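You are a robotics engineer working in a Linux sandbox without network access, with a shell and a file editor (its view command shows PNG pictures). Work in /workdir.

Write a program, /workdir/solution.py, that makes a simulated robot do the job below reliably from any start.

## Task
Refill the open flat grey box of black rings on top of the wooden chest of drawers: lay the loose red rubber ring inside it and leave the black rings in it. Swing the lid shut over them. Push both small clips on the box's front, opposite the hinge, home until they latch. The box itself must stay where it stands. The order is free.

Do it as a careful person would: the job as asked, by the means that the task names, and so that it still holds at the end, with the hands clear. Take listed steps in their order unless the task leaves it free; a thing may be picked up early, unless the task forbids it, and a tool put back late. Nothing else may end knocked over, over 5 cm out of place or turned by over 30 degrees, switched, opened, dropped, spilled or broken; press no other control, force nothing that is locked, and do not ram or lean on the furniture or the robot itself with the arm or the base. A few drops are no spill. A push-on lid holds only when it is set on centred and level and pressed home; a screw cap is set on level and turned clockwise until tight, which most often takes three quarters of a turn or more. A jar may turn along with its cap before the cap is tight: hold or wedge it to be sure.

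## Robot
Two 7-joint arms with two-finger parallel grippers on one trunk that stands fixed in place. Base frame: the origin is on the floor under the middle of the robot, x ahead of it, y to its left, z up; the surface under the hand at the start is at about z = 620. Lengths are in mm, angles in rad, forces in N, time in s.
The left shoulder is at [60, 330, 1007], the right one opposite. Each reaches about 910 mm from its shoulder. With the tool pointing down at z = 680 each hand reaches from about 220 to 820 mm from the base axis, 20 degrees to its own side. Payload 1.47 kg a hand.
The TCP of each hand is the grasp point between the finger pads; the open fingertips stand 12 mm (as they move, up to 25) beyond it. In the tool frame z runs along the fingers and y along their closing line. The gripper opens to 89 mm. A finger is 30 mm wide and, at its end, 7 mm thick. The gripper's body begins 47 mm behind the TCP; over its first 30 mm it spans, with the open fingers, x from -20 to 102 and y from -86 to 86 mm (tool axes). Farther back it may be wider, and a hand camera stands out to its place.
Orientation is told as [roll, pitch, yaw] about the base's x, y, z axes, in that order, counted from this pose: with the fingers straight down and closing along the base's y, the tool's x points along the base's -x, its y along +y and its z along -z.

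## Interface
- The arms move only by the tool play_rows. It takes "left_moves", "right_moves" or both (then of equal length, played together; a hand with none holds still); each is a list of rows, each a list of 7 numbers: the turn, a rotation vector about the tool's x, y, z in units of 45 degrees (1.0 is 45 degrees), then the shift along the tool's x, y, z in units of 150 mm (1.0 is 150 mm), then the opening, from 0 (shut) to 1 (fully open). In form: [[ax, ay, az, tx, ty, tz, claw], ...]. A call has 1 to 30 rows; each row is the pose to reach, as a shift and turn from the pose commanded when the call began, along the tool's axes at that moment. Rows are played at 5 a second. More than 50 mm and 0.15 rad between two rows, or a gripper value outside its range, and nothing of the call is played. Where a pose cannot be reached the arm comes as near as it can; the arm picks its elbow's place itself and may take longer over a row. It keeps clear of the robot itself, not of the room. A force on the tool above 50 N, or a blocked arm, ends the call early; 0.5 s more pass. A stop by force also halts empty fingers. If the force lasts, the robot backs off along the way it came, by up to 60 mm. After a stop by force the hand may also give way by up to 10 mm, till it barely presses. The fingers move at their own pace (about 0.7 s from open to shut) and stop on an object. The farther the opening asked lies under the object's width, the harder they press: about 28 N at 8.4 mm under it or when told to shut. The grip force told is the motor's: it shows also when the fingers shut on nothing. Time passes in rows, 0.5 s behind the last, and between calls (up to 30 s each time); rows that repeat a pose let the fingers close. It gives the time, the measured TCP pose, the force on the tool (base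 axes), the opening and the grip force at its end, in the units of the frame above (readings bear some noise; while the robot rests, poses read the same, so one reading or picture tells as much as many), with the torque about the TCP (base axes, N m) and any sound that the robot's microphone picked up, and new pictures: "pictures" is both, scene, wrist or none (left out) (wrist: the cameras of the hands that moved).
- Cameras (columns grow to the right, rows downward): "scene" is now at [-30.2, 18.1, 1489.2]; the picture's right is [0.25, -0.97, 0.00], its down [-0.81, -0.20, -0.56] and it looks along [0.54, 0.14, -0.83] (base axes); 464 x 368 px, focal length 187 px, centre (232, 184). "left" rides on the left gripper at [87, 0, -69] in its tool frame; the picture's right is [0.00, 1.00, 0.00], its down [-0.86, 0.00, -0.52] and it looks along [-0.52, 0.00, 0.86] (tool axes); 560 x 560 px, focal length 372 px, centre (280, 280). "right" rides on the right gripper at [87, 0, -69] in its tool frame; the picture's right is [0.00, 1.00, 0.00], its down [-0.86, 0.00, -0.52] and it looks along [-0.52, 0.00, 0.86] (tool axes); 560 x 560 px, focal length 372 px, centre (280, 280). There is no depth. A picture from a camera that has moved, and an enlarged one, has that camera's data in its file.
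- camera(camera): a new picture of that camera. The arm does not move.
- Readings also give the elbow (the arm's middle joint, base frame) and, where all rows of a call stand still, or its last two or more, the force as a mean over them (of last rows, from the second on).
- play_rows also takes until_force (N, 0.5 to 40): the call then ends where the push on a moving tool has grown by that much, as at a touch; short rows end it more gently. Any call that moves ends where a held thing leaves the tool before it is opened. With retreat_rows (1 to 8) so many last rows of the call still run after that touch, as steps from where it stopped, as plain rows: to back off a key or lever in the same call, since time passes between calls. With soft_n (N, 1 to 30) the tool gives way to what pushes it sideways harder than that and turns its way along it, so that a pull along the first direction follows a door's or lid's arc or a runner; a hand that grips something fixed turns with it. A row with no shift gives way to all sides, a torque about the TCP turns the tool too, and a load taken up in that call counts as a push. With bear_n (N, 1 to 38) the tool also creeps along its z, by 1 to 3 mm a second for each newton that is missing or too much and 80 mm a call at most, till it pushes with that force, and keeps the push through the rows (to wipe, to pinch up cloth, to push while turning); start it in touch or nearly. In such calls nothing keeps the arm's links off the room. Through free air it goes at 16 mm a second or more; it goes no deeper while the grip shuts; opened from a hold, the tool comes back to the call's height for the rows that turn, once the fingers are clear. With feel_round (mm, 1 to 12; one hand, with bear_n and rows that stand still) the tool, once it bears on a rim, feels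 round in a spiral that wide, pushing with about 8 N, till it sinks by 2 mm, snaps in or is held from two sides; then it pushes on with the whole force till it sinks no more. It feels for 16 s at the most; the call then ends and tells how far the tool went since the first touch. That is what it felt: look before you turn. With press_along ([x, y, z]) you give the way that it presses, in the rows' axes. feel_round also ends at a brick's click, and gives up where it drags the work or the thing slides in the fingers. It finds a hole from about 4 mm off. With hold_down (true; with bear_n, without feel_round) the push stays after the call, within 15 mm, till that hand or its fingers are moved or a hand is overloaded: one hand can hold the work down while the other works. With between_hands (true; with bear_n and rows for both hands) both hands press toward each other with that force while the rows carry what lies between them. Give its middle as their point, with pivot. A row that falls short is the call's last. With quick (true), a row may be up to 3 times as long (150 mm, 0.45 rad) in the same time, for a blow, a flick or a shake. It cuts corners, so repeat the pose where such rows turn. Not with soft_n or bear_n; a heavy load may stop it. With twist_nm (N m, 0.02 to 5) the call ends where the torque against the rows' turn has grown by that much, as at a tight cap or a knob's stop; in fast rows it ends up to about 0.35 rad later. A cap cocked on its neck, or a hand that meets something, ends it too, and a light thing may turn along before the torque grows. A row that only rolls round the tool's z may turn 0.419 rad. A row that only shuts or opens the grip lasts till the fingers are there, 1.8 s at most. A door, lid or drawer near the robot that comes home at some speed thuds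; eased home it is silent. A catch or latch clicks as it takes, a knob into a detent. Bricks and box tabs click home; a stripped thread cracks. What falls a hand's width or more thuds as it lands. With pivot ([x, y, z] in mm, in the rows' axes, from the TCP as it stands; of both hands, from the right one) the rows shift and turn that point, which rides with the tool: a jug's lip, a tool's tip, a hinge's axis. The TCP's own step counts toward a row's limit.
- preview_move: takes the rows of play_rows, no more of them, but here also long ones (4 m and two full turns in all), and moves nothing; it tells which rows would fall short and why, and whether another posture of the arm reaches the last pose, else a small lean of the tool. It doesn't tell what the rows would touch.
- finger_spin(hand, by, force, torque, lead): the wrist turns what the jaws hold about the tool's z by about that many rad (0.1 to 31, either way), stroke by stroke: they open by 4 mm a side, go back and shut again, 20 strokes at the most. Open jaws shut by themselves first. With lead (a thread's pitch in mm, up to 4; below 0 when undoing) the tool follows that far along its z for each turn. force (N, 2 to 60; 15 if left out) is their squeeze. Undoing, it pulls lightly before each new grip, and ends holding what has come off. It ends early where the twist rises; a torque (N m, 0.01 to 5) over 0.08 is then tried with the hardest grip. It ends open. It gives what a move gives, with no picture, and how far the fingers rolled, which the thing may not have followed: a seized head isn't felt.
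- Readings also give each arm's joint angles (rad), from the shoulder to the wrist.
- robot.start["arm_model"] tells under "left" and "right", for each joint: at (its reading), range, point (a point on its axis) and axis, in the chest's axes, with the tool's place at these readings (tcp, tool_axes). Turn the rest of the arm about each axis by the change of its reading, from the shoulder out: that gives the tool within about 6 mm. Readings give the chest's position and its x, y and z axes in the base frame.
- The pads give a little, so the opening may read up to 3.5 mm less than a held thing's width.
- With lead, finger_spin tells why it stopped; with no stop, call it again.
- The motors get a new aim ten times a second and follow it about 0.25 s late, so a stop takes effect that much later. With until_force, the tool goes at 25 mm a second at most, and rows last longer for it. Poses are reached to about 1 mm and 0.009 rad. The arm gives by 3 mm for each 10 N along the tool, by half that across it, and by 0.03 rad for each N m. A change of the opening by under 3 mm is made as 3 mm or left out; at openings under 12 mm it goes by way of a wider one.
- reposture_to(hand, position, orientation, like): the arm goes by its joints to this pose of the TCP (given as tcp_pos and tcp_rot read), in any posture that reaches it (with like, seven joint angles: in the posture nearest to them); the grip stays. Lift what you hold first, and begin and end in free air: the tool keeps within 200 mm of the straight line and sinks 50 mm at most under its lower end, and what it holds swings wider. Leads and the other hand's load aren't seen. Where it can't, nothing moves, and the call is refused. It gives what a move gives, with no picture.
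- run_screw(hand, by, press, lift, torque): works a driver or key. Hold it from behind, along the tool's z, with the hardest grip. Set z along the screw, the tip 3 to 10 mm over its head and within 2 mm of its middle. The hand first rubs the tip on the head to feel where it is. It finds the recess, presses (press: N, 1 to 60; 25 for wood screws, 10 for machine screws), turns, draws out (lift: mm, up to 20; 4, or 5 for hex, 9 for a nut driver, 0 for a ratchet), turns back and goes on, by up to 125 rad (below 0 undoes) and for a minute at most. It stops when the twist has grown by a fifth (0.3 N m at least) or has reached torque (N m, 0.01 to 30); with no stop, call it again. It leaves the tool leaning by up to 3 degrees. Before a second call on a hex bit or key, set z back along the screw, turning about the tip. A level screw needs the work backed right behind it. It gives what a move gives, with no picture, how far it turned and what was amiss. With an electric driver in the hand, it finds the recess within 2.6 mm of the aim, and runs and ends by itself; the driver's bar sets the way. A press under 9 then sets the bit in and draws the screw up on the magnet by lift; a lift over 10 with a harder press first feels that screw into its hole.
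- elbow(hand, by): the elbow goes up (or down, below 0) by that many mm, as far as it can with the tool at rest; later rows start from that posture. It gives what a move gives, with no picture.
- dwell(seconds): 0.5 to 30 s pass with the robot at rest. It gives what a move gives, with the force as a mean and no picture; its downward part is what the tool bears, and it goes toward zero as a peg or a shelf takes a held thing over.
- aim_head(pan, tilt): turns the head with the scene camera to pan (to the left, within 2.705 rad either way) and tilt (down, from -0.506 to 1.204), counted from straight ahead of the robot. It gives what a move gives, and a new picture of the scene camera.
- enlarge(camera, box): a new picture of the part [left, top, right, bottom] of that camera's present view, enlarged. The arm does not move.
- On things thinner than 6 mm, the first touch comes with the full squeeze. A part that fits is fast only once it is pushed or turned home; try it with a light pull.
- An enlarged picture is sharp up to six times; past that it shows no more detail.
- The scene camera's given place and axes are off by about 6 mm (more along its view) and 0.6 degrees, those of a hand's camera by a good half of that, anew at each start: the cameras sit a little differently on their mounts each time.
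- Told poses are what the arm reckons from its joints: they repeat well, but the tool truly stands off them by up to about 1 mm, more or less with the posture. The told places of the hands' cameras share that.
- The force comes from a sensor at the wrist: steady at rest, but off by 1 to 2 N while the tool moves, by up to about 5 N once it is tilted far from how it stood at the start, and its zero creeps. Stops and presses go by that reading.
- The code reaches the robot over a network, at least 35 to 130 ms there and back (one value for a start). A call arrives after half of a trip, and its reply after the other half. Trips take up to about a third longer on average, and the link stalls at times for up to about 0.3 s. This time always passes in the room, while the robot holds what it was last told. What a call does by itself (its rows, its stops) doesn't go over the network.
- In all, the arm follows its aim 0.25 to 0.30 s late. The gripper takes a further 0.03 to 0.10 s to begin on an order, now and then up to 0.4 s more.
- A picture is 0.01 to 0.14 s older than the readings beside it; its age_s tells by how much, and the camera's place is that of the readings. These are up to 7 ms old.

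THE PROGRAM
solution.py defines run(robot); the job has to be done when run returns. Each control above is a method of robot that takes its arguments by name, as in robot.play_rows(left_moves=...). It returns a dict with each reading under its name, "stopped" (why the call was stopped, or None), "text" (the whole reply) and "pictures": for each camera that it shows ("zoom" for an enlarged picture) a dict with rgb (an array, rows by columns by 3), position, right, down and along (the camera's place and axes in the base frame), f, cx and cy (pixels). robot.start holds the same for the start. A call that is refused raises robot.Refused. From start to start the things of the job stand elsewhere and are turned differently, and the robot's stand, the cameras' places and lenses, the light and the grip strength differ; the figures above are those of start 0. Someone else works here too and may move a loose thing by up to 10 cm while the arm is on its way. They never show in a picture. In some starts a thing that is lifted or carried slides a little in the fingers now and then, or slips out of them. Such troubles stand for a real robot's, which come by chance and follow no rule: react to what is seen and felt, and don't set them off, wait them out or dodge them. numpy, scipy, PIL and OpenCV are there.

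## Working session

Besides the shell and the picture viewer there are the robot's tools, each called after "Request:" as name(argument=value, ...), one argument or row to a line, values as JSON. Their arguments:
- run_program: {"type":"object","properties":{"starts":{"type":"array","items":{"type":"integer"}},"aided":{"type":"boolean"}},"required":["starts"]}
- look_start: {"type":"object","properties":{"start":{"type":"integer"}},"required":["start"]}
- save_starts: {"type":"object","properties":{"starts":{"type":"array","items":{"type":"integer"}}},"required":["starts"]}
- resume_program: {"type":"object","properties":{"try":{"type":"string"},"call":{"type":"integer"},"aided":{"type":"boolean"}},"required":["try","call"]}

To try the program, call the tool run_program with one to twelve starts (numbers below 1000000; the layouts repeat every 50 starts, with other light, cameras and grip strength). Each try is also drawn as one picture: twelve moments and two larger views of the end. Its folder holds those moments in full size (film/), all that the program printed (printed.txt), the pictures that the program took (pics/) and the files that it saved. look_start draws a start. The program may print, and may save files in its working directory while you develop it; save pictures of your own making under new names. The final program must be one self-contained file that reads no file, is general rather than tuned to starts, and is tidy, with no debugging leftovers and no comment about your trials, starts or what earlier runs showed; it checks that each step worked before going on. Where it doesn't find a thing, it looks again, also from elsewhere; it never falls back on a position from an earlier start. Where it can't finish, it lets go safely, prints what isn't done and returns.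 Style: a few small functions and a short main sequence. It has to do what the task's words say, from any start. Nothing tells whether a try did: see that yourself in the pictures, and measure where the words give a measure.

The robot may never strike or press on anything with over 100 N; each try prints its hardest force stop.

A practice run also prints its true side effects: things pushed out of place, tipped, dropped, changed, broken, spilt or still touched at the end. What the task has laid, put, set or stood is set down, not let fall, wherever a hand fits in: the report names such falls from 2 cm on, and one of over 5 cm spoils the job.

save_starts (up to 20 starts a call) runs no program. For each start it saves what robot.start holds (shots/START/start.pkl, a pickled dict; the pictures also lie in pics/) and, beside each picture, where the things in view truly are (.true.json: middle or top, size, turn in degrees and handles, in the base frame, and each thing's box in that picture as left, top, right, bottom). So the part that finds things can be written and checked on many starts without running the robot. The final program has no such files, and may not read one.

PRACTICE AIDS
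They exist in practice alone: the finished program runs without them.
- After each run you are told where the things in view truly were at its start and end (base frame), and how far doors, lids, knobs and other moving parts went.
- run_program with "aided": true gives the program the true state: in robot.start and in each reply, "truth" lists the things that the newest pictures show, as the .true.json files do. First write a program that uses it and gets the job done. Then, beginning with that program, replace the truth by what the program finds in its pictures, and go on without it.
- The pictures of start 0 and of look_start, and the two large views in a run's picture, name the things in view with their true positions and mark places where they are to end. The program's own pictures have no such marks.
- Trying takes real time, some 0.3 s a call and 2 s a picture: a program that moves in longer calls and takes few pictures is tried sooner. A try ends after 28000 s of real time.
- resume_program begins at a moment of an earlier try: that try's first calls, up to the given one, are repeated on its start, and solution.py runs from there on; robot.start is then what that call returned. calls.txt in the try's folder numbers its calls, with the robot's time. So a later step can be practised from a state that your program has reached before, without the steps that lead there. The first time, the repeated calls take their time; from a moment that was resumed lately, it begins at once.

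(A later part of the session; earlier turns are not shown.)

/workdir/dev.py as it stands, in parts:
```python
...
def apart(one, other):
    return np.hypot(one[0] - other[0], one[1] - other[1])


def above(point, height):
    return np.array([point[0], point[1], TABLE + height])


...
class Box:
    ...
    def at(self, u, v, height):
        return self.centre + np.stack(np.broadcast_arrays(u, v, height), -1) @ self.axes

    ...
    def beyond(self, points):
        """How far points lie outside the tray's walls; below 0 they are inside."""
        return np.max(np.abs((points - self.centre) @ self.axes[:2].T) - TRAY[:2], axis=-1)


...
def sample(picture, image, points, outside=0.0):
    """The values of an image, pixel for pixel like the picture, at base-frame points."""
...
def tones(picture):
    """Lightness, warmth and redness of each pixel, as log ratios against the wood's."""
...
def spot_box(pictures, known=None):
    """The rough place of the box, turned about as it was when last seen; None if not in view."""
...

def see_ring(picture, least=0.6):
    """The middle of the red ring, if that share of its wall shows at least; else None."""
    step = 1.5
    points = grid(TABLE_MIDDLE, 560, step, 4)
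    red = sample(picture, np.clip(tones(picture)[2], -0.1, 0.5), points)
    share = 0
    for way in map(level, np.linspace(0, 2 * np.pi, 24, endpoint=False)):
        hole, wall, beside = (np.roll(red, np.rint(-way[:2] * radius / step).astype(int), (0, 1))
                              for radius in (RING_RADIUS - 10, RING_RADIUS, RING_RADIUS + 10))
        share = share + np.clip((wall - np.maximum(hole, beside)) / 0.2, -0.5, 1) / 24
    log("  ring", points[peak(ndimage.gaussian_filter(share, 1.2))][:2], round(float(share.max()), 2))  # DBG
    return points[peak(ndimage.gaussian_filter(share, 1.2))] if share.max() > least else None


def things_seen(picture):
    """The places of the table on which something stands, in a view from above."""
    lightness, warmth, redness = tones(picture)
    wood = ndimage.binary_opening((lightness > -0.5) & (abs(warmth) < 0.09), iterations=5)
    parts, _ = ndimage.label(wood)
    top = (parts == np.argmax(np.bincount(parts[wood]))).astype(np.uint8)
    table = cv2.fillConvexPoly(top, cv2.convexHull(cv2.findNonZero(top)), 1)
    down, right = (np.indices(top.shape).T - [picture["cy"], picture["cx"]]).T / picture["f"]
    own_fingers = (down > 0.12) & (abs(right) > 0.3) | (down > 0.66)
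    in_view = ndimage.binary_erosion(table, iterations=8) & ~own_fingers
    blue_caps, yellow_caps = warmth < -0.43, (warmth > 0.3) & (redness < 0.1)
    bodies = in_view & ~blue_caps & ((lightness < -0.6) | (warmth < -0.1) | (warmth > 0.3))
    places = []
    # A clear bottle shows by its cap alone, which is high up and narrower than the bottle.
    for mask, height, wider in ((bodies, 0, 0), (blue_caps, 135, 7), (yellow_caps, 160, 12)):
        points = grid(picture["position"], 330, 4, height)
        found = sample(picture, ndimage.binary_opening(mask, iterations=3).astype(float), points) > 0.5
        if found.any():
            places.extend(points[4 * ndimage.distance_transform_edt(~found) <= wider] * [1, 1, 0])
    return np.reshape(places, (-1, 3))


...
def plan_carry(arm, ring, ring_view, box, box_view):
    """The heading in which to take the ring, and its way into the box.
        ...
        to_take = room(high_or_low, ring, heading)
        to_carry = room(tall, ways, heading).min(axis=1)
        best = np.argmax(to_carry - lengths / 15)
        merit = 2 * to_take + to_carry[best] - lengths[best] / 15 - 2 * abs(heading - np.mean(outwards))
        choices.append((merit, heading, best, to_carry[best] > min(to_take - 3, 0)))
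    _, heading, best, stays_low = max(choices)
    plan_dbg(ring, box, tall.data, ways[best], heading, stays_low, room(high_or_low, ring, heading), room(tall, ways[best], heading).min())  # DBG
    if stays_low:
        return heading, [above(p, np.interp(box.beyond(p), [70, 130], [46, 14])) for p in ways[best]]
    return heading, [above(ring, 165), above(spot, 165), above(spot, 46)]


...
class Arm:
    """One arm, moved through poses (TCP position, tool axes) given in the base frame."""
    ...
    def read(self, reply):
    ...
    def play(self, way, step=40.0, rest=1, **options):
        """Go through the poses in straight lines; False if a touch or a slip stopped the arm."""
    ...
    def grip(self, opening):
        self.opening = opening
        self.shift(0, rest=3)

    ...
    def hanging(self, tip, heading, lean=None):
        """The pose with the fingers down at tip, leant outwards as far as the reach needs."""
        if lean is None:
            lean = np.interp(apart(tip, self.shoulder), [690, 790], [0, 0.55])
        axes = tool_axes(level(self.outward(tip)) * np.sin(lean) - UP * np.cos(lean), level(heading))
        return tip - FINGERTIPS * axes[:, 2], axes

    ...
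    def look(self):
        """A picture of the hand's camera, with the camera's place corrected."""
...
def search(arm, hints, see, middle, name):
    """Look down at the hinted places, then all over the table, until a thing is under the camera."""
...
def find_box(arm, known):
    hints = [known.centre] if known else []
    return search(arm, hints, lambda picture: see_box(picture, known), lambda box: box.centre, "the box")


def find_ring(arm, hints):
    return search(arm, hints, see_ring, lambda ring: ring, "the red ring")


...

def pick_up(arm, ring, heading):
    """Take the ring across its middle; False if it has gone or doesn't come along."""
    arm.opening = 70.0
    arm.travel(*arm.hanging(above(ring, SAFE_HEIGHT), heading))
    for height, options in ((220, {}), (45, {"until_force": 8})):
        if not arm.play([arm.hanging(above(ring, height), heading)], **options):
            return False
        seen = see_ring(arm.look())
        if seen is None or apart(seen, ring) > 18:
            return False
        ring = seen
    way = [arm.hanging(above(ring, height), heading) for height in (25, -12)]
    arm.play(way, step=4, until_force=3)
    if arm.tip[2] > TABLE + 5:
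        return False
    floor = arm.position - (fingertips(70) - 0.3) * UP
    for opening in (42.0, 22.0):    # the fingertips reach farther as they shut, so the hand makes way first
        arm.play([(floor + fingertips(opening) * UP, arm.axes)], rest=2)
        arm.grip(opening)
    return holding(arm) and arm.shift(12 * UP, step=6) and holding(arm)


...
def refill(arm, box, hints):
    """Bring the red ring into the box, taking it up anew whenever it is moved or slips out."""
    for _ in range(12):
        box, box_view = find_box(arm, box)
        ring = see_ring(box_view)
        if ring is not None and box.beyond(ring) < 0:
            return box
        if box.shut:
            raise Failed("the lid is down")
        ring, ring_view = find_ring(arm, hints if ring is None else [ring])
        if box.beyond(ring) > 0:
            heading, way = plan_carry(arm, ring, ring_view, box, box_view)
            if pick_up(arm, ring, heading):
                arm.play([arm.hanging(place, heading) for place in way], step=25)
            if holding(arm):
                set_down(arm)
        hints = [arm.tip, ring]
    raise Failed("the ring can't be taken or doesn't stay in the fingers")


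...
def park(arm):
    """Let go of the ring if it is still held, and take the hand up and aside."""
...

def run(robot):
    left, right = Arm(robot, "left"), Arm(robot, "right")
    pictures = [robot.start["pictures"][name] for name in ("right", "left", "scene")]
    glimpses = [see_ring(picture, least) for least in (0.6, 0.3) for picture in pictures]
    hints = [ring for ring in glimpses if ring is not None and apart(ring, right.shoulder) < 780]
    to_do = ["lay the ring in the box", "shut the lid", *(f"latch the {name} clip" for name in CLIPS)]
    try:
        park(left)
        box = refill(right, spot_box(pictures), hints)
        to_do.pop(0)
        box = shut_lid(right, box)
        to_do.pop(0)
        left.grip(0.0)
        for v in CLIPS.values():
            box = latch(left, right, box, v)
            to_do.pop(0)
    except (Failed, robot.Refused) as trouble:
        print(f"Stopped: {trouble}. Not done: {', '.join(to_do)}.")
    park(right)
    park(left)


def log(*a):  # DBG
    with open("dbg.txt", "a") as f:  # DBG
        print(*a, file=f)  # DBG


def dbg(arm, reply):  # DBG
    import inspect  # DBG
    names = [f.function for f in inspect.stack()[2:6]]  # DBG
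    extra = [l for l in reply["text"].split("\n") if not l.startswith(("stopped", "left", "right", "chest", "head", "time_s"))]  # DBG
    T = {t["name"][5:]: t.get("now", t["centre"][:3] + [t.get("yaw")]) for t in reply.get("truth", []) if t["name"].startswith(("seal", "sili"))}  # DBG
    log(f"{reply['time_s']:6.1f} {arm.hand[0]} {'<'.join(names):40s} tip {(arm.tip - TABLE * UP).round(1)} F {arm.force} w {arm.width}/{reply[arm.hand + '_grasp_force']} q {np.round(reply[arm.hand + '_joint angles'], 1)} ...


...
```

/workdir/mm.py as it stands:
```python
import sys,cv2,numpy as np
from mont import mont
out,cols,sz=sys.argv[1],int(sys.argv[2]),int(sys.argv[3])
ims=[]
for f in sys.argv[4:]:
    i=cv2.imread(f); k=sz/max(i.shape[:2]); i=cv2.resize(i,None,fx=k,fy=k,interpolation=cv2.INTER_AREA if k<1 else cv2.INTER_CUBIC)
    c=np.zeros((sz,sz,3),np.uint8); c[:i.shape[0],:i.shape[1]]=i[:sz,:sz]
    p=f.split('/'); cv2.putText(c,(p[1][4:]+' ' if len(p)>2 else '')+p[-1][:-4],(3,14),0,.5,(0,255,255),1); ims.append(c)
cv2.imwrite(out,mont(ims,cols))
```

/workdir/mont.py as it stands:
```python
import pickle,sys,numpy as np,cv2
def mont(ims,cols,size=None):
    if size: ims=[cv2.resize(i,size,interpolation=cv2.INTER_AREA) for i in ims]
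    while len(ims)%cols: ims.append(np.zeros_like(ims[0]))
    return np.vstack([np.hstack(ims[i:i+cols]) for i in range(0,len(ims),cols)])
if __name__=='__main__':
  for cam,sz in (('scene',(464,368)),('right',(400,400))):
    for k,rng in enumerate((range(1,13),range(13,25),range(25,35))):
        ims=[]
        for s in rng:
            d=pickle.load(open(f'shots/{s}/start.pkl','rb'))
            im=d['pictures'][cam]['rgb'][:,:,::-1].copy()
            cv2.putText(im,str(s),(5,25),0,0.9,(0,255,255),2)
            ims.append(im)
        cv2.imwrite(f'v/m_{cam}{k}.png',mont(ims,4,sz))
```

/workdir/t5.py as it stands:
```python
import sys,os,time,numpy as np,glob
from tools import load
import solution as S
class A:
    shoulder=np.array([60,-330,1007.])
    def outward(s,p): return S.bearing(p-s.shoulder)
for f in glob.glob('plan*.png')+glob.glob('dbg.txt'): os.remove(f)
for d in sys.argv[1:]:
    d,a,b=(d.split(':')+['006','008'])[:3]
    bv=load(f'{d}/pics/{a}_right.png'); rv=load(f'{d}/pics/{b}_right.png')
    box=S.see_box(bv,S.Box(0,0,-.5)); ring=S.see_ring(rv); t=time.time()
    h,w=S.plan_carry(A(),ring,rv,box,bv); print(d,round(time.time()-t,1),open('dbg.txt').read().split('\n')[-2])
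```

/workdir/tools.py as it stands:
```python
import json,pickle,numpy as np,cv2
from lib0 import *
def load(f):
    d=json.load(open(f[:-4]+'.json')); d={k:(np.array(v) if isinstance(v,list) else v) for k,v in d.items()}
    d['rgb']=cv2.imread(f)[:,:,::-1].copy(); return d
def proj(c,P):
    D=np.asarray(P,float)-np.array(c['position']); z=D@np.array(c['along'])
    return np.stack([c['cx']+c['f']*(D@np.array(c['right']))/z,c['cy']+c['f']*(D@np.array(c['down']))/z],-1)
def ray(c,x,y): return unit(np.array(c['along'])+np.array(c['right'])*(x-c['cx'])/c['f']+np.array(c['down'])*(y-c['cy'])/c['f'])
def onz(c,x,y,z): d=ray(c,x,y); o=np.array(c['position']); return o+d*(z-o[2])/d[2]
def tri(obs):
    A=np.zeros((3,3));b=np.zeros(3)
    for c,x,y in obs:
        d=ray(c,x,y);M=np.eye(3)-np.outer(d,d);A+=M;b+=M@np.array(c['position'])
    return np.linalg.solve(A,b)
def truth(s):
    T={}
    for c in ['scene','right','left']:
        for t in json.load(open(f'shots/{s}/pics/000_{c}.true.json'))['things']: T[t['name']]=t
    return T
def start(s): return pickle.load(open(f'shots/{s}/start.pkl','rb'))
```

Request:
run_program(
  starts=[15,1,12,18],
  aided=true,
)

```text
start 15: the program ran to its end; ended at 330 s after 145 calls; force stops 0; side effects: none; picture: runs/028_start15/film.png
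truly, at the start (base frame, mm): silicone seal middle [648.0, -307.0, 623.0], turned 93.0 degrees; seal box middle [647.0, -68.0, 640.0], turned -121.0 degrees; seal box lid middle [847.0, -187.0, 803.0], turned to 110.0 degrees (shut 0.0, open 110.0); seal box left clip middle [528.0, 72.0, 664.0], turned to 30.0 degrees (shut 0.0, open 80.0); seal box right clip middle [467.0, -31.0, 664.0], turned to 30.0 degrees (shut 0.0, open 80.0); cap middle [450.0, -335.0, 749.0], turned 140.0 degrees
truly, at the end (base frame, mm): silicone seal middle [647.0, -310.0, 623.0], turned 95.0 degrees; seal box middle [647.0, -68.0, 640.0], turned -121.0 degrees; seal box lid middle [847.0, -187.0, 803.0], turned to 110.0 degrees (shut 0.0, open 110.0); seal box left clip middle [528.0, 72.0, 664.0], turned to 30.0 degrees (shut 0.0, open 80.0); seal box right clip middle [467.0, -31.0, 664.0], turned to 30.0 degrees (shut 0.0, open 80.0); cap middle [390.0, -465.0, 749.0], turned 90.0 degrees; cap middle [450.0, -335.0, 749.0], turned 140.0 degrees; sample bottle middle [390.0, -465.0, 688.0], turned 90.0 degrees; reagent bottle middle [450.0, -335.0, 688.0], turned 140.0 degrees
truly, parts that move: seal box lid turns from 0 (shut) to 110 (open) degrees: 110 at the start, 110 to 110 on the way, 110 at the end; seal box left clip turns from 0 (shut) to 80 (open) degrees: 30 at the start, 30 to 30 on the way, 30 at the end; seal box right clip turns from 0 (shut) to 80 (open) degrees: 30 at the start, 30 to 30 on the way, 30 at the end; top sheet stock chest drawer slides from 0 (shut) to 613 (open) mm: 0 at the start, 0 to 0 on the way, 0 at the end
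[(25.2, 354, True), (25.2, 356, True), (25.2, 357, True), (25.2, 358, True), (25.2, 360, True), (25.2, 356, True), (25.2, 357, True)]

start 1: the program ran to its end; ended at 304 s after 141 calls; force stops 0; side effects: none; picture: runs/028_start1/film.png
truly, at the start (base frame, mm): silicone seal middle [587.0, -169.0, 623.0], turned -7.0 degrees; seal box middle [647.0, 58.0, 640.0], turned -121.0 degrees; seal box lid middle [847.0, -61.0, 803.0], turned to 110.0 degrees (shut 0.0, open 110.0); seal box left clip middle [528.0, 198.0, 664.0], turned to 30.0 degrees (shut 0.0, open 80.0); seal box right clip middle [467.0, 95.0, 664.0], turned to 30.0 degrees (shut 0.0, open 80.0)
truly, at the end (base frame, mm): silicone seal middle [585.0, -161.0, 623.0], turned 3.0 degrees; seal box middle [647.0, 58.0, 640.0], turned -121.0 degrees; seal box lid middle [847.0, -61.0, 803.0], turned to 110.0 degrees (shut 0.0, open 110.0); seal box left clip middle [528.0, 198.0, 664.0], turned to 30.0 degrees (shut 0.0, open 80.0); seal box right clip middle [467.0, 95.0, 664.0], turned to 30.0 degrees (shut 0.0, open 80.0); cap middle [390.0, -339.0, 749.0], turned 90.0 degrees; cap middle [450.0, -209.0, 749.0], turned 140.0 degrees; sample bottle middle [390.0, -339.0, 688.0], turned 90.0 degrees; ear defenders middle [450.0, 361.0, 661.0], turned 160.0 degrees
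truly, parts that move: seal box lid turns from 0 (shut) to 110 (open) degrees: 110 at the start, 110 to 110 on the way, 110 at the end; seal box left clip turns from 0 (shut) to 80 (open) degrees: 30 at the start, 30 to 30 on the way, 30 at the end; seal box right clip turns from 0 (shut) to 80 (open) degrees: 30 at the start, 30 to 30 on the way, 30 at the end; top sheet stock chest drawer slides from 0 (shut) to 613 (open) mm: 0 at the start, 0 to 0 on the way, 0 at the end; second sheet stock chest drawer slides from 0 (shut) to 613 (open) mm: 0 at the start, 0 to 0 on the way, 0 at the end
[(26.0, 346, True), (25.2, 346, True), (25.6, 346, True), (21.6, 346, False), (25.2, 346, True), (25.2, 347, True), (25.2, 346, True)]

start 12: the program ran to its end; ended at 307 s after 145 calls; force stops 0; side effects: none; picture: runs/028_start12/film.png
truly, at the start (base frame, mm): silicone seal middle [293.0, 10.0, 623.0], turned -15.0 degrees; seal box middle [647.0, 72.0, 640.0], turned -121.0 degrees; seal box lid middle [847.0, -47.0, 803.0], turned to 110.0 degrees (shut 0.0, open 110.0); seal box left clip middle [528.0, 212.0, 664.0], turned to 30.0 degrees (shut 0.0, open 80.0); seal box right clip middle [467.0, 109.0, 664.0], turned to 30.0 degrees (shut 0.0, open 80.0)
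truly, at the end (base frame, mm): silicone seal middle [294.0, 13.0, 623.0], turned -3.0 degrees; seal box middle [647.0, 72.0, 640.0], turned -121.0 degrees; seal box lid middle [847.0, -47.0, 803.0], turned to 110.0 degrees (shut 0.0, open 110.0); seal box left clip middle [528.0, 212.0, 664.0], turned to 30.0 degrees (shut 0.0, open 80.0); seal box right clip middle [467.0, 109.0, 664.0], turned to 30.0 degrees (shut 0.0, open 80.0); cap middle [390.0, -325.0, 749.0], turned 90.0 degrees; cap middle [450.0, -195.0, 749.0], turned 140.0 degrees; sample bottle middle [390.0, -325.0, 688.0], turned 90.0 degrees; ear defenders middle [450.0, 375.0, 661.0], turned 160.0 degrees
truly, parts that move: seal box lid turns from 0 (shut) to 110 (open) degrees: 110 at the start, 110 to 110 on the way, 110 at the end; seal box left clip turns from 0 (shut) to 80 (open) degrees: 30 at the start, 30 to 30 on the way, 30 at the end; seal box right clip turns from 0 (shut) to 80 (open) degrees: 30 at the start, 30 to 30 on the way, 30 at the end; top sheet stock chest drawer slides from 0 (shut) to 613 (open) mm: 0 at the start, 0 to 0 on the way, 0 at the end; second sheet stock chest drawer slides from 0 (shut) to 613 (open) mm: 0 at the start, 0 to 0 on the way, 0 at the end; third sheet stock chest drawer slides from 0 (shut) to 613 (open) mm: 0 at the start, 0 to 0 on the way, 0 at the end
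[(25.5, 350, True), (25.5, 350, True), (25.1, 348, True), (24.3, 348, True), (24.3, 349, True), (24.7, 351, True), (24.3, 352, True)]

start 18: the program ran to its end; ended at 268 s after 141 calls; force stops 0; side effects: none; picture: runs/028_start18/film.png
truly, at the start (base frame, mm): silicone seal middle [305.0, -278.0, 623.0], turned 71.0 degrees; seal box middle [647.0, -44.0, 640.0], turned -121.0 degrees; seal box lid middle [847.0, -163.0, 803.0], turned to 110.0 degrees (shut 0.0, open 110.0); seal box left clip middle [528.0, 96.0, 664.0], turned to 30.0 degrees (shut 0.0, open 80.0); seal box right clip middle [467.0, -7.0, 664.0], turned to 30.0 degrees (shut 0.0, open 80.0); cap middle [450.0, -311.0, 749.0], turned 140.0 degrees
truly, at the end (base frame, mm): silicone seal middle [349.0, -249.0, 623.0], turned 71.0 degrees; seal box middle [647.0, -44.0, 640.0], turned -121.0 degrees; seal box lid middle [847.0, -163.0, 803.0], turned to 110.0 degrees (shut 0.0, open 110.0); seal box left clip middle [528.0, 96.0, 664.0], turned to 30.0 degrees (shut 0.0, open 80.0); seal box right clip middle [467.0, -7.0, 664.0], turned to 30.0 degrees (shut 0.0, open 80.0); cap middle [390.0, -441.0, 749.0], turned 90.0 degrees; cap middle [450.0, -311.0, 749.0], turned 140.0 degrees; sample bottle middle [390.0, -441.0, 688.0], turned 90.0 degrees; reagent bottle middle [450.0, -311.0, 688.0], turned 140.0 degrees
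truly, parts that move: seal box lid turns from 0 (shut) to 110 (open) degrees: 110 at the start, 110 to 110 on the way, 110 at the end; seal box left clip turns from 0 (shut) to 80 (open) degrees: 30 at the start, 30 to 30 on the way, 30 at the end; seal box right clip turns from 0 (shut) to 80 (open) degrees: 30 at the start, 30 to 30 on the way, 30 at the end; top sheet stock chest drawer slides from 0 (shut) to 613 (open) mm: 0 at the start, 0 to 0 on the way, 0 at the end; second sheet stock chest drawer slides from 0 (shut) to 613 (open) mm: 0 at the start, 0 to 0 on the way, 0 at the end
[(25.0, 346, True), (24.3, 346, True), (24.3, 347, True), (24.3, 347, True), (25.0, 346, True), (24.3, 346, True), (20.5, 346, False)]
```

```bash
cd /workdir && cp dev.py solution.py; cat > t8.py <<'EOF'
import sys,re
for d in sys.argv[1:]:
    print('==',d); line=[]
    for l in open(d+'/dbg.txt'):
        m=re.search(r'(\S+)\s+tip \[(.*?)\] F \[(.*?)\] w (\S+)',l)
        if not m: continue
        z=float(m[2].split()[2]); f=float(m[3].split()[2])
        if z<13 and ('pick_up' in m[1] or ('set_down' in m[1] and 'stopped' in l)):
            line.append(f"{'S' if 'set_down' in m[1] else ''}{z:.1f}/{f:.0f}{'!' if 'left the tool' in l else ''}")
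            if 'set_down' in m[1]: print(' '.join(line)); line=[]
        elif 'left the tool' in l: print(' '.join(line),'LOST',m[1],m[2],m[4]); line=[]
EOF
python3 t8.py runs/028_start*
```

```text
== runs/028_start1
-4.8/0 0.4/-0 0.4/0 2.7/-0 2.9/2 S1.9/0
-5.0/0 0.8/0 0.8/0 1.8/0 2.1/2 S1.4/0
-5.2/0 0.0/0 0.3/1 1.2/0 1.5/0 S1.6/1
-4.8/1 -0.1/0 0.1/1 2.4/0 3.2/2 LOST play<run<<module><_run_code  583.1 -155.6   31.3 21.6/0.1
-4.8/0 0.1/0 0.1/0 2.2/0 2.6/2 S2.7/0
-5.0/1 0.4/0 0.4/0 1.5/0 2.8/3 S2.8/0
-4.8/1 0.2/0 0.3/0 2.1/0 2.9/2 S7.5/1!
== runs/028_start12
-5.2/1 -0.1/-0 0.0/-0 1.9/0 2.4/2 S2.5/-0
-5.3/0 -0.5/-0 0.0/-0 1.3/0 1.6/-0 S1.2/-0
-5.3/1 -0.3/-1 -0.1/-0 2.2/-0 2.6/3 S2.3/-0
-5.3/0 -0.4/-0 -0.3/-0 1.8/0 2.4/3 S2.4/0
-5.2/1 -0.1/-0 -0.1/0 2.1/0 3.3/4 S3.0/-0
-5.5/0 -0.3/-0 -0.3/-0 2.4/0 1.6/-0 S1.6/1
-5.4/2 -0.1/-0 -0.1/-0 2.3/-0 2.0/0 S1.5/1
== runs/028_start15
-5.1/1 0.1/0 0.1/0 2.4/-0 3.1/2 S3.1/1
-5.0/1 -0.2/0 0.0/1 2.4/1 2.7/3 LOST play<shift<set_down<run  648.1 -309.2   17.6 20.8/0.1
-5.3/0 0.1/-0 0.1/-0 0.8/0 2.0/2 S1.9/1
-5.3/1 -0.2/-0 -0.1/0 1.8/0 2.2/2 S2.2/-0
-5.2/0 -0.1/-0 0.0/-0 1.3/-0 1.5/-0 S1.3/-0
-5.1/0 -0.4/-0 -0.2/0 2.0/-1 2.6/-0 S2.5/-0
-5.3/0 -0.4/-1 -0.2/-0 1.9/-1 3.4/4 S3.3/-0
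== runs/028_start18
-5.3/0 -0.2/-0 -0.2/1 2.2/-0 2.8/2 S2.6/0
-4.3/1 -0.6/-0 -0.1/2 2.2/-0 2.7/0 S2.4/-0
-5.1/0 0.4/-0 0.4/-0 1.3/-0 1.6/0 S1.4/-0
-5.4/1 -0.2/-0 -0.1/0 1.3/-0 1.8/0 S1.2/-0
-5.2/1 -0.1/-0 -0.1/-0 1.9/-0 2.4/3 S2.3/-0
-5.3/1 0.1/-0 0.1/-0 1.5/-0 1.6/-0 S1.4/4
-5.3/1 0.1/0 0.0/0 1.2/-0 1.6/-0 LOST play<run<<module><_run_code  375.7 -226.2   13.7 20.5/0.0
```

```bash
cd /workdir && python3 - <<'EOF'
s=open('dev.py').read()
def rep(a,b):
    global s
    assert s.count(a)==1,a
    s=s.replace(a,b)
rep('[70, 130], [46, 14]','[70, 130], [50, 14]')
rep('above(spot, 46)]','above(spot, 50)]')
rep('''def see_ring(picture, least=0.6):
    """The middle of the red ring, if that share of its wall shows at least; else None."""''','''def spot_ring(picture, least):
    """The middle of the red ring lying flat, if that share of its wall shows at least; else None."""''')
rep('''def things_seen(picture):''','''def see_ring(picture, box):
    """The middle of the red ring, or its foot where it leans on a wall of the tray; else None."""
    ring = spot_ring(picture, 0.6)
    lightness, _, redness = tones(picture)
    points = box.at(*np.mgrid[-200:201:2, -165:166:2], 4)
    red = points[sample(picture, redness * (lightness > -0.6), points) > 0.25]
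    log("  red", len(red))  # DBG
    if ring is not None or len(red) < 20:
        return ring
    off_wall = abs(box.beyond(red))
    return red[off_wall > off_wall.max() - 5].mean(axis=0)


def things_seen(picture):''')
rep('''def find_ring(arm, hints):
    return search(arm, hints, see_ring, lambda ring: ring, "the red ring")''','''def find_ring(arm, box, hints):
    return search(arm, hints, lambda picture: see_ring(picture, box), lambda ring: ring, "the red ring")''')
rep('def pick_up(arm, ring, heading):','def pick_up(arm, box, ring, heading):')
rep('seen = see_ring(arm.look())','seen = see_ring(arm.look(), box)')
rep('ring = see_ring(box_view)','ring = see_ring(box_view, box)')
rep('find_ring(arm, hints if','find_ring(arm, box, hints if')
rep('if pick_up(arm, ring, heading):','if pick_up(arm, box, ring, heading):')
rep('[see_ring(picture, least) for','[spot_ring(picture, least) for')
open('dev.py','w').write(s)
s+='''

def run(robot):
    left, right = Arm(robot, "left"), Arm(robot, "right")
    pictures = [robot.start["pictures"][name] for name in ("right", "left", "scene")]
    hints = [r for r in (spot_ring(p, 0.5) for p in pictures) if r is not None and apart(r, right.shoulder) < 780]
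    park(left)
    box, bv = find_box(right, spot_box(pictures))
    for off in (14, 9, 5, 18, 2, -5):
        ring, rv = find_ring(right, box, hints)
        truth = [t for t in robot.camera(camera="right")["truth"] if "sili" in t["name"]]
        print("seen", (box.axes @ (ring - box.centre)).round(), "true", [((box.axes @ (np.array(t["centre"]) - box.centre)).round(), t["size"]) for t in truth], end=" ")
        if box.beyond(ring) < 0:
            break
        heading, way = plan_carry(right, ring, rv, box, bv)
        ok = pick_up(right, box, ring, heading)
        print(ok)
        if ok:
            right.play([right.hanging(above(right.tip, 50), heading), right.hanging(box.at(0, -120 - off, 50), heading)], step=25)
            right.grip(50.0)
        hints = [right.tip, ring]
    refill(right, box, hints)
    park(right)
'''
open('solution.py','w').write(s)
EOF
sed -i 's/S.see_ring(rv)/S.see_ring(rv,box)/' t5.py
```

```text
(no output)
```

Request:
run_program(
  starts=[21,29,6],
  aided=true,
)

```text
start 21: the program crashed; ended at 456 s after 194 calls; force stops 0; side effects: none; picture: runs/029_start21/film.png
truly, at the start (base frame, mm): silicone seal middle [593.0, -198.0, 623.0], turned -57.0 degrees; seal box middle [647.0, 79.0, 640.0], turned -121.0 degrees; seal box lid middle [847.0, -40.0, 803.0], turned to 110.0 degrees (shut 0.0, open 110.0); seal box left clip middle [528.0, 219.0, 664.0], turned to 30.0 degrees (shut 0.0, open 80.0); seal box right clip middle [467.0, 116.0, 664.0], turned to 30.0 degrees (shut 0.0, open 80.0); cap middle [450.0, -188.0, 749.0], turned 140.0 degrees
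truly, at the end (base frame, mm): silicone seal middle [581.0, -32.0, 642.0], turned 19.0 degrees; seal box middle [647.0, 80.0, 640.0], turned -121.0 degrees; seal box lid middle [847.0, -39.0, 803.0], turned to 109.9 degrees (shut 0.0, open 110.0); seal box left clip middle [530.0, 221.0, 664.0], turned to 30.0 degrees (shut 0.0, open 80.0); seal box right clip middle [468.0, 118.0, 664.0], turned to 30.0 degrees (shut 0.0, open 80.0); shaft seal middle [543.0, 63.0, 626.0], turned -124.0 degrees; shaft seal middle [695.0, -17.0, 626.0], turned -128.0 degrees; top sheet stock chest drawer middle [541.0, -30.0, 532.0], slid to 0.0 (shut 0.0, open 613.0); shaft seal middle [676.0, 135.0, 626.0], turned -119.0 degrees; shaft seal middle [590.0, 162.0, 626.0], turned -117.0 degrees; reagent bottle middle [450.0, -188.0, 688.0], turned 140.0 degrees; cap middle [450.0, -188.0, 749.0], turned 140.0 degrees; shaft seal middle [749.0, 98.0, 626.0], turned -126.0 degrees; second sheet stock chest drawer middle [541.0, -30.0, 431.0], slid to 0.0 (shut 0.0, open 613.0); wash bottle middle [670.0, -309.0, 725.0], turned -70.0 degrees; sample bottle middle [390.0, -318.0, 688.0], turned 90.0 degrees
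truly, parts that move: seal box lid turns from 0 (shut) to 110 (open) degrees: 110 at the start, 109.9 to 110 on the way, 109.9 at the end; seal box left clip turns from 0 (shut) to 80 (open) degrees: 30 at the start, 30 to 30 on the way, 30 at the end; seal box right clip turns from 0 (shut) to 80 (open) degrees: 30 at the start, 30 to 30 on the way, 30 at the end; top sheet stock chest drawer slides from 0 (shut) to 613 (open) mm: 0 at the start, 0 to 0 on the way, 0 at the end; second sheet stock chest drawer slides from 0 (shut) to 613 (open) mm: 0 at the start, 0 to 0 on the way, 0 at the end; third sheet stock chest drawer slides from 0 (shut) to 613 (open) mm: 0 at the start, 0 to 0 on the way, 0 at the end
seen [  95. -265.    4.] true [(array([  96., -264.,    3.]), [47.0, 44.0, 6.0])] True
seen [  19. -162.    4.] true [(array([  20., -162.,    3.]), [47.0, 44.0, 6.0])] True
seen [  -1. -137.    4.] true [(array([   1., -129.,   22.]), [47.0, 44.0, 6.0])] False
seen [   0. -137.    4.] true [(array([   1., -129.,   22.]), [47.0, 44.0, 6.0])] False
seen [  -1. -136.    4.] true [(array([   1., -129.,   22.]), [47.0, 44.0, 6.0])] False
seen [  -0. -136.    4.] true [(array([   1., -129.,   22.]), [47.0, 44.0, 6.0])] False
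Traceback (most recent call last):
  File "solution.py", line 694, in run
    refill(right, box, hints)
    ~~~~~~^^^^^^^^^^^^^^^^^^^
  File "solution.py", line 513, in refill
    raise Failed("the ring can't be taken or doesn't stay in the fingers")
<run_path>.Failed: the ring can't be taken or doesn't stay in the fingers

start 29: the program crashed; ended at 476 s after 205 calls; force stops 0; side effects: none; picture: runs/029_start29/film.png
truly, at the start (base frame, mm): silicone seal middle [565.0, -348.0, 623.0], turned -42.0 degrees; seal box middle [647.0, -97.0, 640.0], turned -121.0 degrees; seal box lid middle [847.0, -216.0, 803.0], turned to 110.0 degrees (shut 0.0, open 110.0); seal box left clip middle [528.0, 43.0, 664.0], turned to 30.0 degrees (shut 0.0, open 80.0); seal box right clip middle [467.0, -60.0, 664.0], turned to 30.0 degrees (shut 0.0, open 80.0); cap middle [450.0, -364.0, 749.0], turned 140.0 degrees
truly, at the end (base frame, mm): silicone seal middle [585.0, -217.0, 642.0], turned -43.0 degrees; seal box middle [675.0, -126.0, 640.0], turned -128.0 degrees; seal box lid middle [849.0, -262.0, 809.0], turned to 105.1 degrees (shut 0.0, open 110.0); seal box left clip middle [575.0, 28.0, 664.0], turned to 30.1 degrees (shut 0.0, open 80.0); seal box right clip middle [501.0, -67.0, 664.0], turned to 30.1 degrees (shut 0.0, open 80.0); shaft seal middle [572.0, -134.0, 626.0], turned -131.0 degrees; shaft seal middle [710.0, -229.0, 626.0], turned -135.0 degrees; shaft seal middle [630.0, -42.0, 626.0], turned -124.0 degrees; shaft seal middle [710.0, -76.0, 626.0], turned -125.0 degrees; reagent bottle middle [450.0, -364.0, 688.0], turned 140.0 degrees; top sheet stock chest drawer middle [541.0, -80.0, 532.0], slid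 to 0.0 (shut 0.0, open 613.0); cap middle [450.0, -364.0, 749.0], turned 140.0 degrees; shaft seal middle [777.0, -120.0, 626.0], turned -132.0 degrees; second sheet stock chest drawer middle [541.0, -80.0, 431.0], slid to 0.0 (shut 0.0, open 613.0); wash bottle middle [670.0, -485.0, 725.0], turned -70.0 degrees; sample bottle middle [390.0, -494.0, 688.0], turned 90.0 degrees
truly, parts that move: seal box lid turns from 0 (shut) to 110 (open) degrees: 110 at the start, 105.1 to 110 on the way, 105.1 at the end; seal box left clip turns from 0 (shut) to 80 (open) degrees: 30 at the start, 30 to 30.1 on the way, 30.1 at the end; seal box right clip turns from 0 (shut) to 80 (open) degrees: 30 at the start, 30 to 30.1 on the way, 30.1 at the end; top sheet stock chest drawer slides from 0 (shut) to 613 (open) mm: 0 at the start, 0 to 0 on the way, 0 at the end; second sheet stock chest drawer slides from 0 (shut) to 613 (open) mm: 0 at the start, 0 to 0 on the way, 0 at the end; third sheet stock chest drawer slides from 0 (shut) to 613 (open) mm: 0 at the start, 0 to 0 on the way, 0 at the end
seen [  58. -258.    4.] true [(array([  59., -258.,    3.]), [47.0, 44.0, 6.0])] True
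seen [  46. -155.    4.] true [(array([  47., -156.,    3.]), [47.0, 44.0, 6.0])] True
seen [ -45. -137.    4.] true [(array([ -45., -136.,   22.]), [47.0, 44.0, 6.0])] True
seen [  19. -138.    4.] true [(array([   9., -136.,   22.]), [47.0, 44.0, 6.0])] False
seen [  20. -138.    4.] true [(array([   9., -136.,   22.]), [47.0, 44.0, 6.0])] False
seen [  20. -138.    4.] true [(array([   9., -136.,   22.]), [47.0, 44.0, 6.0])] False
Traceback (most recent call last):
  File "solution.py", line 694, in run
    refill(right, box, hints)
    ~~~~~~^^^^^^^^^^^^^^^^^^^
  File "solution.py", line 513, in refill
    raise Failed("the ring can't be taken or doesn't stay in the fingers")
<run_path>.Failed: the ring can't be taken or doesn't stay in the fingers

start 6: the program ran to its end; ended at 181 s after 81 calls; force stops 0; side effects: none; picture: runs/029_start6/film.png
truly, at the start (base frame, mm): silicone seal middle [608.0, -349.0, 623.0], turned 104.0 degrees; seal box middle [647.0, -65.0, 640.0], turned -121.0 degrees; seal box lid middle [847.0, -184.0, 803.0], turned to 110.0 degrees (shut 0.0, open 110.0); seal box left clip middle [528.0, 75.0, 664.0], turned to 30.0 degrees (shut 0.0, open 80.0); seal box right clip middle [467.0, -28.0, 664.0], turned to 30.0 degrees (shut 0.0, open 80.0)
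truly, at the end (base frame, mm): silicone seal middle [619.0, -161.0, 626.0], turned 68.0 degrees; seal box middle [669.0, -96.0, 640.0], turned -135.0 degrees; seal box lid middle [832.0, -261.0, 803.0], turned to 109.8 degrees (shut 0.0, open 110.0); seal box left clip middle [589.0, 70.0, 664.0], turned to 30.0 degrees (shut 0.0, open 80.0); seal box right clip middle [504.0, -15.0, 664.0], turned to 30.0 degrees (shut 0.0, open 80.0); cap middle [390.0, -462.0, 749.0], turned 90.0 degrees; cap middle [450.0, -332.0, 749.0], turned 140.0 degrees; sample bottle middle [390.0, -462.0, 688.0], turned 90.0 degrees; reagent bottle middle [450.0, -332.0, 688.0], turned 140.0 degrees
truly, parts that move: seal box lid turns from 0 (shut) to 110 (open) degrees: 110 at the start, 109.8 to 110 on the way, 109.8 at the end; seal box left clip turns from 0 (shut) to 80 (open) degrees: 30 at the start, 30 to 30 on the way, 30 at the end; seal box right clip turns from 0 (shut) to 80 (open) degrees: 30 at the start, 30 to 30 on the way, 30 at the end; top sheet stock chest drawer slides from 0 (shut) to 613 (open) mm: 0 at the start, 0 to 0 on the way, 0 at the end; second sheet stock chest drawer slides from 0 (shut) to 613 (open) mm: 0 at the start, 0 to 0 on the way, 0 at the end
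seen [ 111. -264.    4.] true [(array([ 108., -267.,    3.]), [47.0, 44.0, 6.0])] True
seen [  -0. -138.    4.] true [(array([ -15., -136.,   22.]), [47.0, 44.0, 6.0])] True
seen [ -19. -162.    4.] true [(array([ -21., -164.,    3.]), [47.0, 44.0, 6.0])] False
seen [ -19. -162.    4.] true [(array([ -21., -164.,    3.]), [47.0, 44.0, 6.0])] False
seen [ -19. -162.    4.] true [(array([ -21., -164.,    3.]), [47.0, 44.0, 6.0])] True
seen [ 24. -96.   4.] true [(array([ 22., -99.,   6.]), [47.0, 44.0, 6.0])]
```

```bash
cd /workdir && for s in 21 29 6; do echo == $s; grep "pick_up\|heading\|<run<<module><_run\|  fit" runs/029_start$s/dbg.txt | grep -v "travel\|310\.\|220\." | sed 's/ q \[[^]]*\]//; s/  */ /g; s/<run<.* tip/ tip/; s/stopped in row \([0-9]*\) (right hand): the/STOP/' | cut -c1-110 | sed -n 20,48p; done; ls runs/029_start21/pics | grep png | head -20 | tr '\n' ' '
```

```text
== 21
 74.5 r play<shift<grip<pick_up tip [579.8 -69.1 2.3] F [1.7 0.1 2.6] w 25.9/12.0 
 76.0 r play<shift<pick_up<run tip [579.3 -69.5 13.3] F [-0.2 -0.1 -0.1] w 25.6/11.3 
 77.6 r play tip [580.6 -33.1 50.2] F [0.1 0. 0.1] w 25.6/11.0 
 heading -92 low True -45.5 35.0
 93.7 r play<pick_up tip [575. -39.4 219.6] F [0.1 0. 0.1] w 70.0/0.0 
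 101.7 r play<pick_up tip [578.7 -29.9 45.7] F [0.2 0. 0.3] w 70.0/0.1 
 heading -64 low True -46.4 35.0
 123.2 r play<pick_up tip [575.5 -35.4 45.2] F [-0.1 0.2 -0.1] w 70.0/0.1 
 heading -92 low True -45.6 35.0
 144.7 r play<pick_up tip [578.9 -30.7 45. ] F [ 0. -0.1 0.2] w 70.0/0.1 
 heading -92 low True -45.8 35.0
 159.0 r play<pick_up tip [576. -39.6 219.3] F [-0.2 0. 0.1] w 70.0/0.2 
 166.9 r play<pick_up tip [577.9 -29.7 45.1] F [0. 0.1 0.3] w 70.0/0.1 
 fit [647.2 77.7] -31.1 0.148 dark 0.083
 heading -92 low True -45.8 35.0
 183.5 r play<pick_up<refill<run tip [575.8 -37.9 219.7] F [ 0. -0.1 0.1] w 70.0/0.0 
 191.4 r play<pick_up<refill<run tip [579.3 -26.3 44.6] F [ 0.1 0.2 -0.1] w 70.0/0.1 
 193.3 r play<pick_up<refill<run tip [580.5 -17.4 33.2] F [0. 0.1 0.1] w 70.0/0.1 STOP force on the tool chang
 fit [648.1 78.7] -31.41 0.149 dark 0.083
 heading -92 low True -45.4 35.0
 209.4 r play<pick_up<refill<run tip [576.4 -38.5 219.8] F [-0.1 0.2 0.2] w 70.0/0.1 
 217.4 r play<pick_up<refill<run tip [579.1 -31.6 44.9] F [0.1 0.2 0.2] w 70.0/0.1 
 fit [648.1 78.7] -31.41 0.15 dark 0.083
 heading -92 low True -45.4 35.0
 233.8 r play<pick_up<refill<run tip [576.2 -38.8 219.9] F [0. 0. 0.] w 70.0/0.1 
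 241.7 r play<pick_up<refill<run tip [578.5 -28.7 45.3] F [0.1 0.3 0.1] w 70.0/0.1 
 fit [648. 78.7] -31.37 0.149 dark 0.081
 heading -92 low True -45.4 35.0
 257.7 r play<pick_up<refill<run tip [576.4 -38.5 221.1] F [0.3 0. 0.2] w 70.0/0.1 
== 29
 76.7 r play<pick_up tip [ 609.1 -253.1 1.9] F [-0.6 0. 0.3] w 40.3/0.9 
 78.5 r play<shift<grip<pick_up tip [ 609.5 -253.1 2. ] F [-0.6 0.1 2.2] w 24.1/10.8 
 79.9 r play<shift<pick_up<run tip [ 608.9 -252.8 13.6] F [-0.2 0.2 0.1] w 24.1/10.4 
 81.8 r play tip [ 581.3 -206.8 49.8] F [-0.4 0. -0.2] w 24.1/10.7 
 heading -66 low True -46.5 35.0
 100.8 r play<pick_up tip [ 539.2 -190.5 219.5] F [-0.2 0.3 0. ] w 69.7/0.1 
 108.8 r play<pick_up tip [ 538.5 -187.9 45.4] F [ 0. -0.1 0.2] w 69.7/0.1 
 112.6 r play<pick_up tip [ 535.6 -186.8 -2.3] F [-0.4 0.2 0.5] w 69.7/0.0 STOP force on the tool changed by a
 113.8 r play<pick_up tip [ 536. -186.8 3. ] F [0. 0. 0.2] w 69.7/0.0 
 115.7 r play<shift<grip<pick_up tip [ 536.9 -185.7 3.9] F [2. 1.7 1.6] w 42.0/1.7 
 117.0 r play<pick_up tip [ 534. -188. 3.7] F [0.9 0.9 0.3] w 42.0/0.6 
 118.8 r play<shift<grip<pick_up tip [ 534.1 -188. 4.2] F [-1.7 -0.8 2.1] w 24.9/7.1 
 120.2 r play<shift<pick_up<run tip [ 534.1 -187.3 14.7] F [-0.4 0.7 -2.9] w 24.1/5.8 
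 122.0 r play tip [ 583.7 -203.9 51.1] F [0. 0. 0.2] w 22.1/0.0 
 heading -78 low True -43.9 35.0
 137.3 r play<pick_up tip [ 591.6 -224.6 219.7] F [ 0. -0.1 0.1] w 70.0/0.1 
 145.3 r play<pick_up tip [ 592. -219.2 45.6] F [-0.1 0.2 0.2] w 70.0/0.1 
 heading -89 low True -43.9 35.0
 159.6 r play<pick_up tip [ 593.7 -225.5 219.3] F [-0.4 -0.2 0.5] w 70.0/0.0 
 167.6 r play<pick_up tip [ 592.6 -219.9 45.4] F [-0.1 0.1 0.5] w 70.0/0.0 
 heading -89 low True -44.0 35.0
 190.1 r play<pick_up tip [ 592.8 -219.1 45.1] F [-0.4 0.1 0. ] w 70.0/0.1 
 fit [ 674.9 -124.5] -38.01 0.138 dark 0.091
 heading -86 low True -53.1 35.0
 206.5 r play<pick_up<refill<run tip [ 587.9 -219.9 219.3] F [-0.5 0.4 0.4] w 70.0/0.0 
 214.5 r play<pick_up<refill<run tip [ 587.6 -210.8 45.2] F [-0.1 0.1 0.3] w 70.0/0.1 
 fit [ 675.2 -124.8] -38.03 0.141 dark 0.098
 heading -86 low True -52.9 35.0
 230.5 r play<pick_up<refill<run tip [ 587. -219.5 219.8] F [-0.5 0.2 0.5] w 70.0/0.1 
== 6
 77.1 r play<shift<grip<pick_up tip [ 569.9 -176.9 6.1] F [-0.5 0.4 2.5] w 25.2/8.3 
 78.5 r play<shift<pick_up<run tip [ 569.2 -176.9 15.7] F [-0.8 0.8 -4. ] w 24.5/6.6 
 80.1 r play tip [ 585.5 -176.3 51.7] F [ 0. -0.1 0. ] w 22.0/0.0 
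 heading 154 low True -30.5 17.8
 95.5 r play<pick_up tip [ 551.3 -194.1 219.4] F [-0.2 -0.1 -0.2] w 70.0/0.1 
 103.6 r play<pick_up tip [ 549. -192.8 45.1] F [-0.1 0.1 -0.4] w 70.0/0.1 
 105.5 r play<pick_up tip [ 549. -192.7 35.7] F [-0.2 -0.9 1.1] w 70.0/0.0 STOP force on the tool changed by a
 heading 154 low True -30.5 27.5
 126.4 r play<pick_up tip [ 547.6 -191.6 45. ] F [-0.3 0.1 0. ] w 70.0/0.0 
 128.2 r play<pick_up tip [ 548.7 -192.5 35.9] F [-0.4 -0.3 0.5] w 70.0/0.0 STOP force on the tool changed by 
 heading -115 low True -10.3 -7.0
 143.4 r play<pick_up tip [ 551.5 -194.6 219.5] F [0.1 0. 0.1] w 70.0/0.1 
 151.5 r play<pick_up tip [ 548.6 -194. 45. ] F [-0.3 -0.3 0. ] w 70.0/0.0 
 155.5 r play<pick_up tip [ 549.4 -194.2 -3.7] F [ 0.3 -0.6 1. ] w 70.0/0.0 STOP force on the tool changed by 
 156.8 r play<pick_up tip [ 548.9 -193.7 1.1] F [ 0.2 -0.1 -0.1] w 70.0/0.1 
 158.6 r play<shift<grip<pick_up tip [ 548.9 -193.7 1.3] F [-0.1 -0.1 0.6] w 42.5/1.0 
 159.9 r play<pick_up tip [ 549.9 -194.1 3.7] F [-0.2 -0.1 0.3] w 42.5/0.4 
 162.0 r play<shift<grip<pick_up tip [ 549.9 -194.1 3.9] F [0.2 0.1 0.1] w 24.8/11.0 
 163.4 r play<shift<pick_up<run tip [ 549.2 -194.2 15.3] F [-0.1 -0.2 0. ] w 24.8/10.8 
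 165.1 r play tip [ 587.9 -169.3 49.7] F [ 0. -0.1 0. ] w 24.8/10.9 
 fit [671.7 -95.8] -45.1 0.133 dark 0.093
000_left.png 000_right.png 000_scene.png 006_right.png 008_right.png 009_right.png 013_right.png 016_right.png 030_right.png 031_right.png 035_right.png 038_right.png 052_right.png 053_right.png 057_right.png 060_right.png 064_right.png 065_right.png 069_right.png 072_right.png 
```

```bash
cd /workdir && python3 mm.py o.png 4 400 runs/029_start21/pics/0{52,57,60}_right.png $(ls runs/029_start29/pics/*_right.png | sed -n '11p;13p;14p;15p;18p') && cat runs/029_start6/dbg.txt | grep -v "^  " | sed 's/ q \[[^]]*\]//; s/  */ /g; s/<run<.* tip/ tip/; s/stopped in row \([0-9]*\) (right hand): the/STOP/' | cut -c1-100 | sed -n 19,36p
```

```text
 163.4 r play<shift<pick_up<run tip [ 549.2 -194.2 15.3] F [-0.1 -0.2 0. ] w 24.8/10.8 
 165.1 r play tip [ 587.9 -169.3 49.7] F [ 0. -0.1 0. ] w 24.8/10.9 
 166.9 r play<shift<grip<run tip [ 588. -169.3 49.8] F [-0.1 -0.1 0.1] w 50.4/0.2 
 169.2 r play<shift<rise<look_down tip [ 587.8 -170.6 310.3] F [ 0.2 -0.2 0.3] w 50.4/0.1 
 174.9 r play<travel<look_down<search tip [ 555.3 -194.1 309.5] F [-0.1 0.2 0. ] w 88.7/0.0 
 177.1 r play<travel<look_down<search tip [612.5 -80.3 308.9] F [-0.1 -0.2 0.4] w 88.7/0.0 
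 180.8 r play<travel<park<run tip [ 360.2 -401.5 450.5] F [ 0.3 0.2 -0.1] w 88.7/0.1 
```

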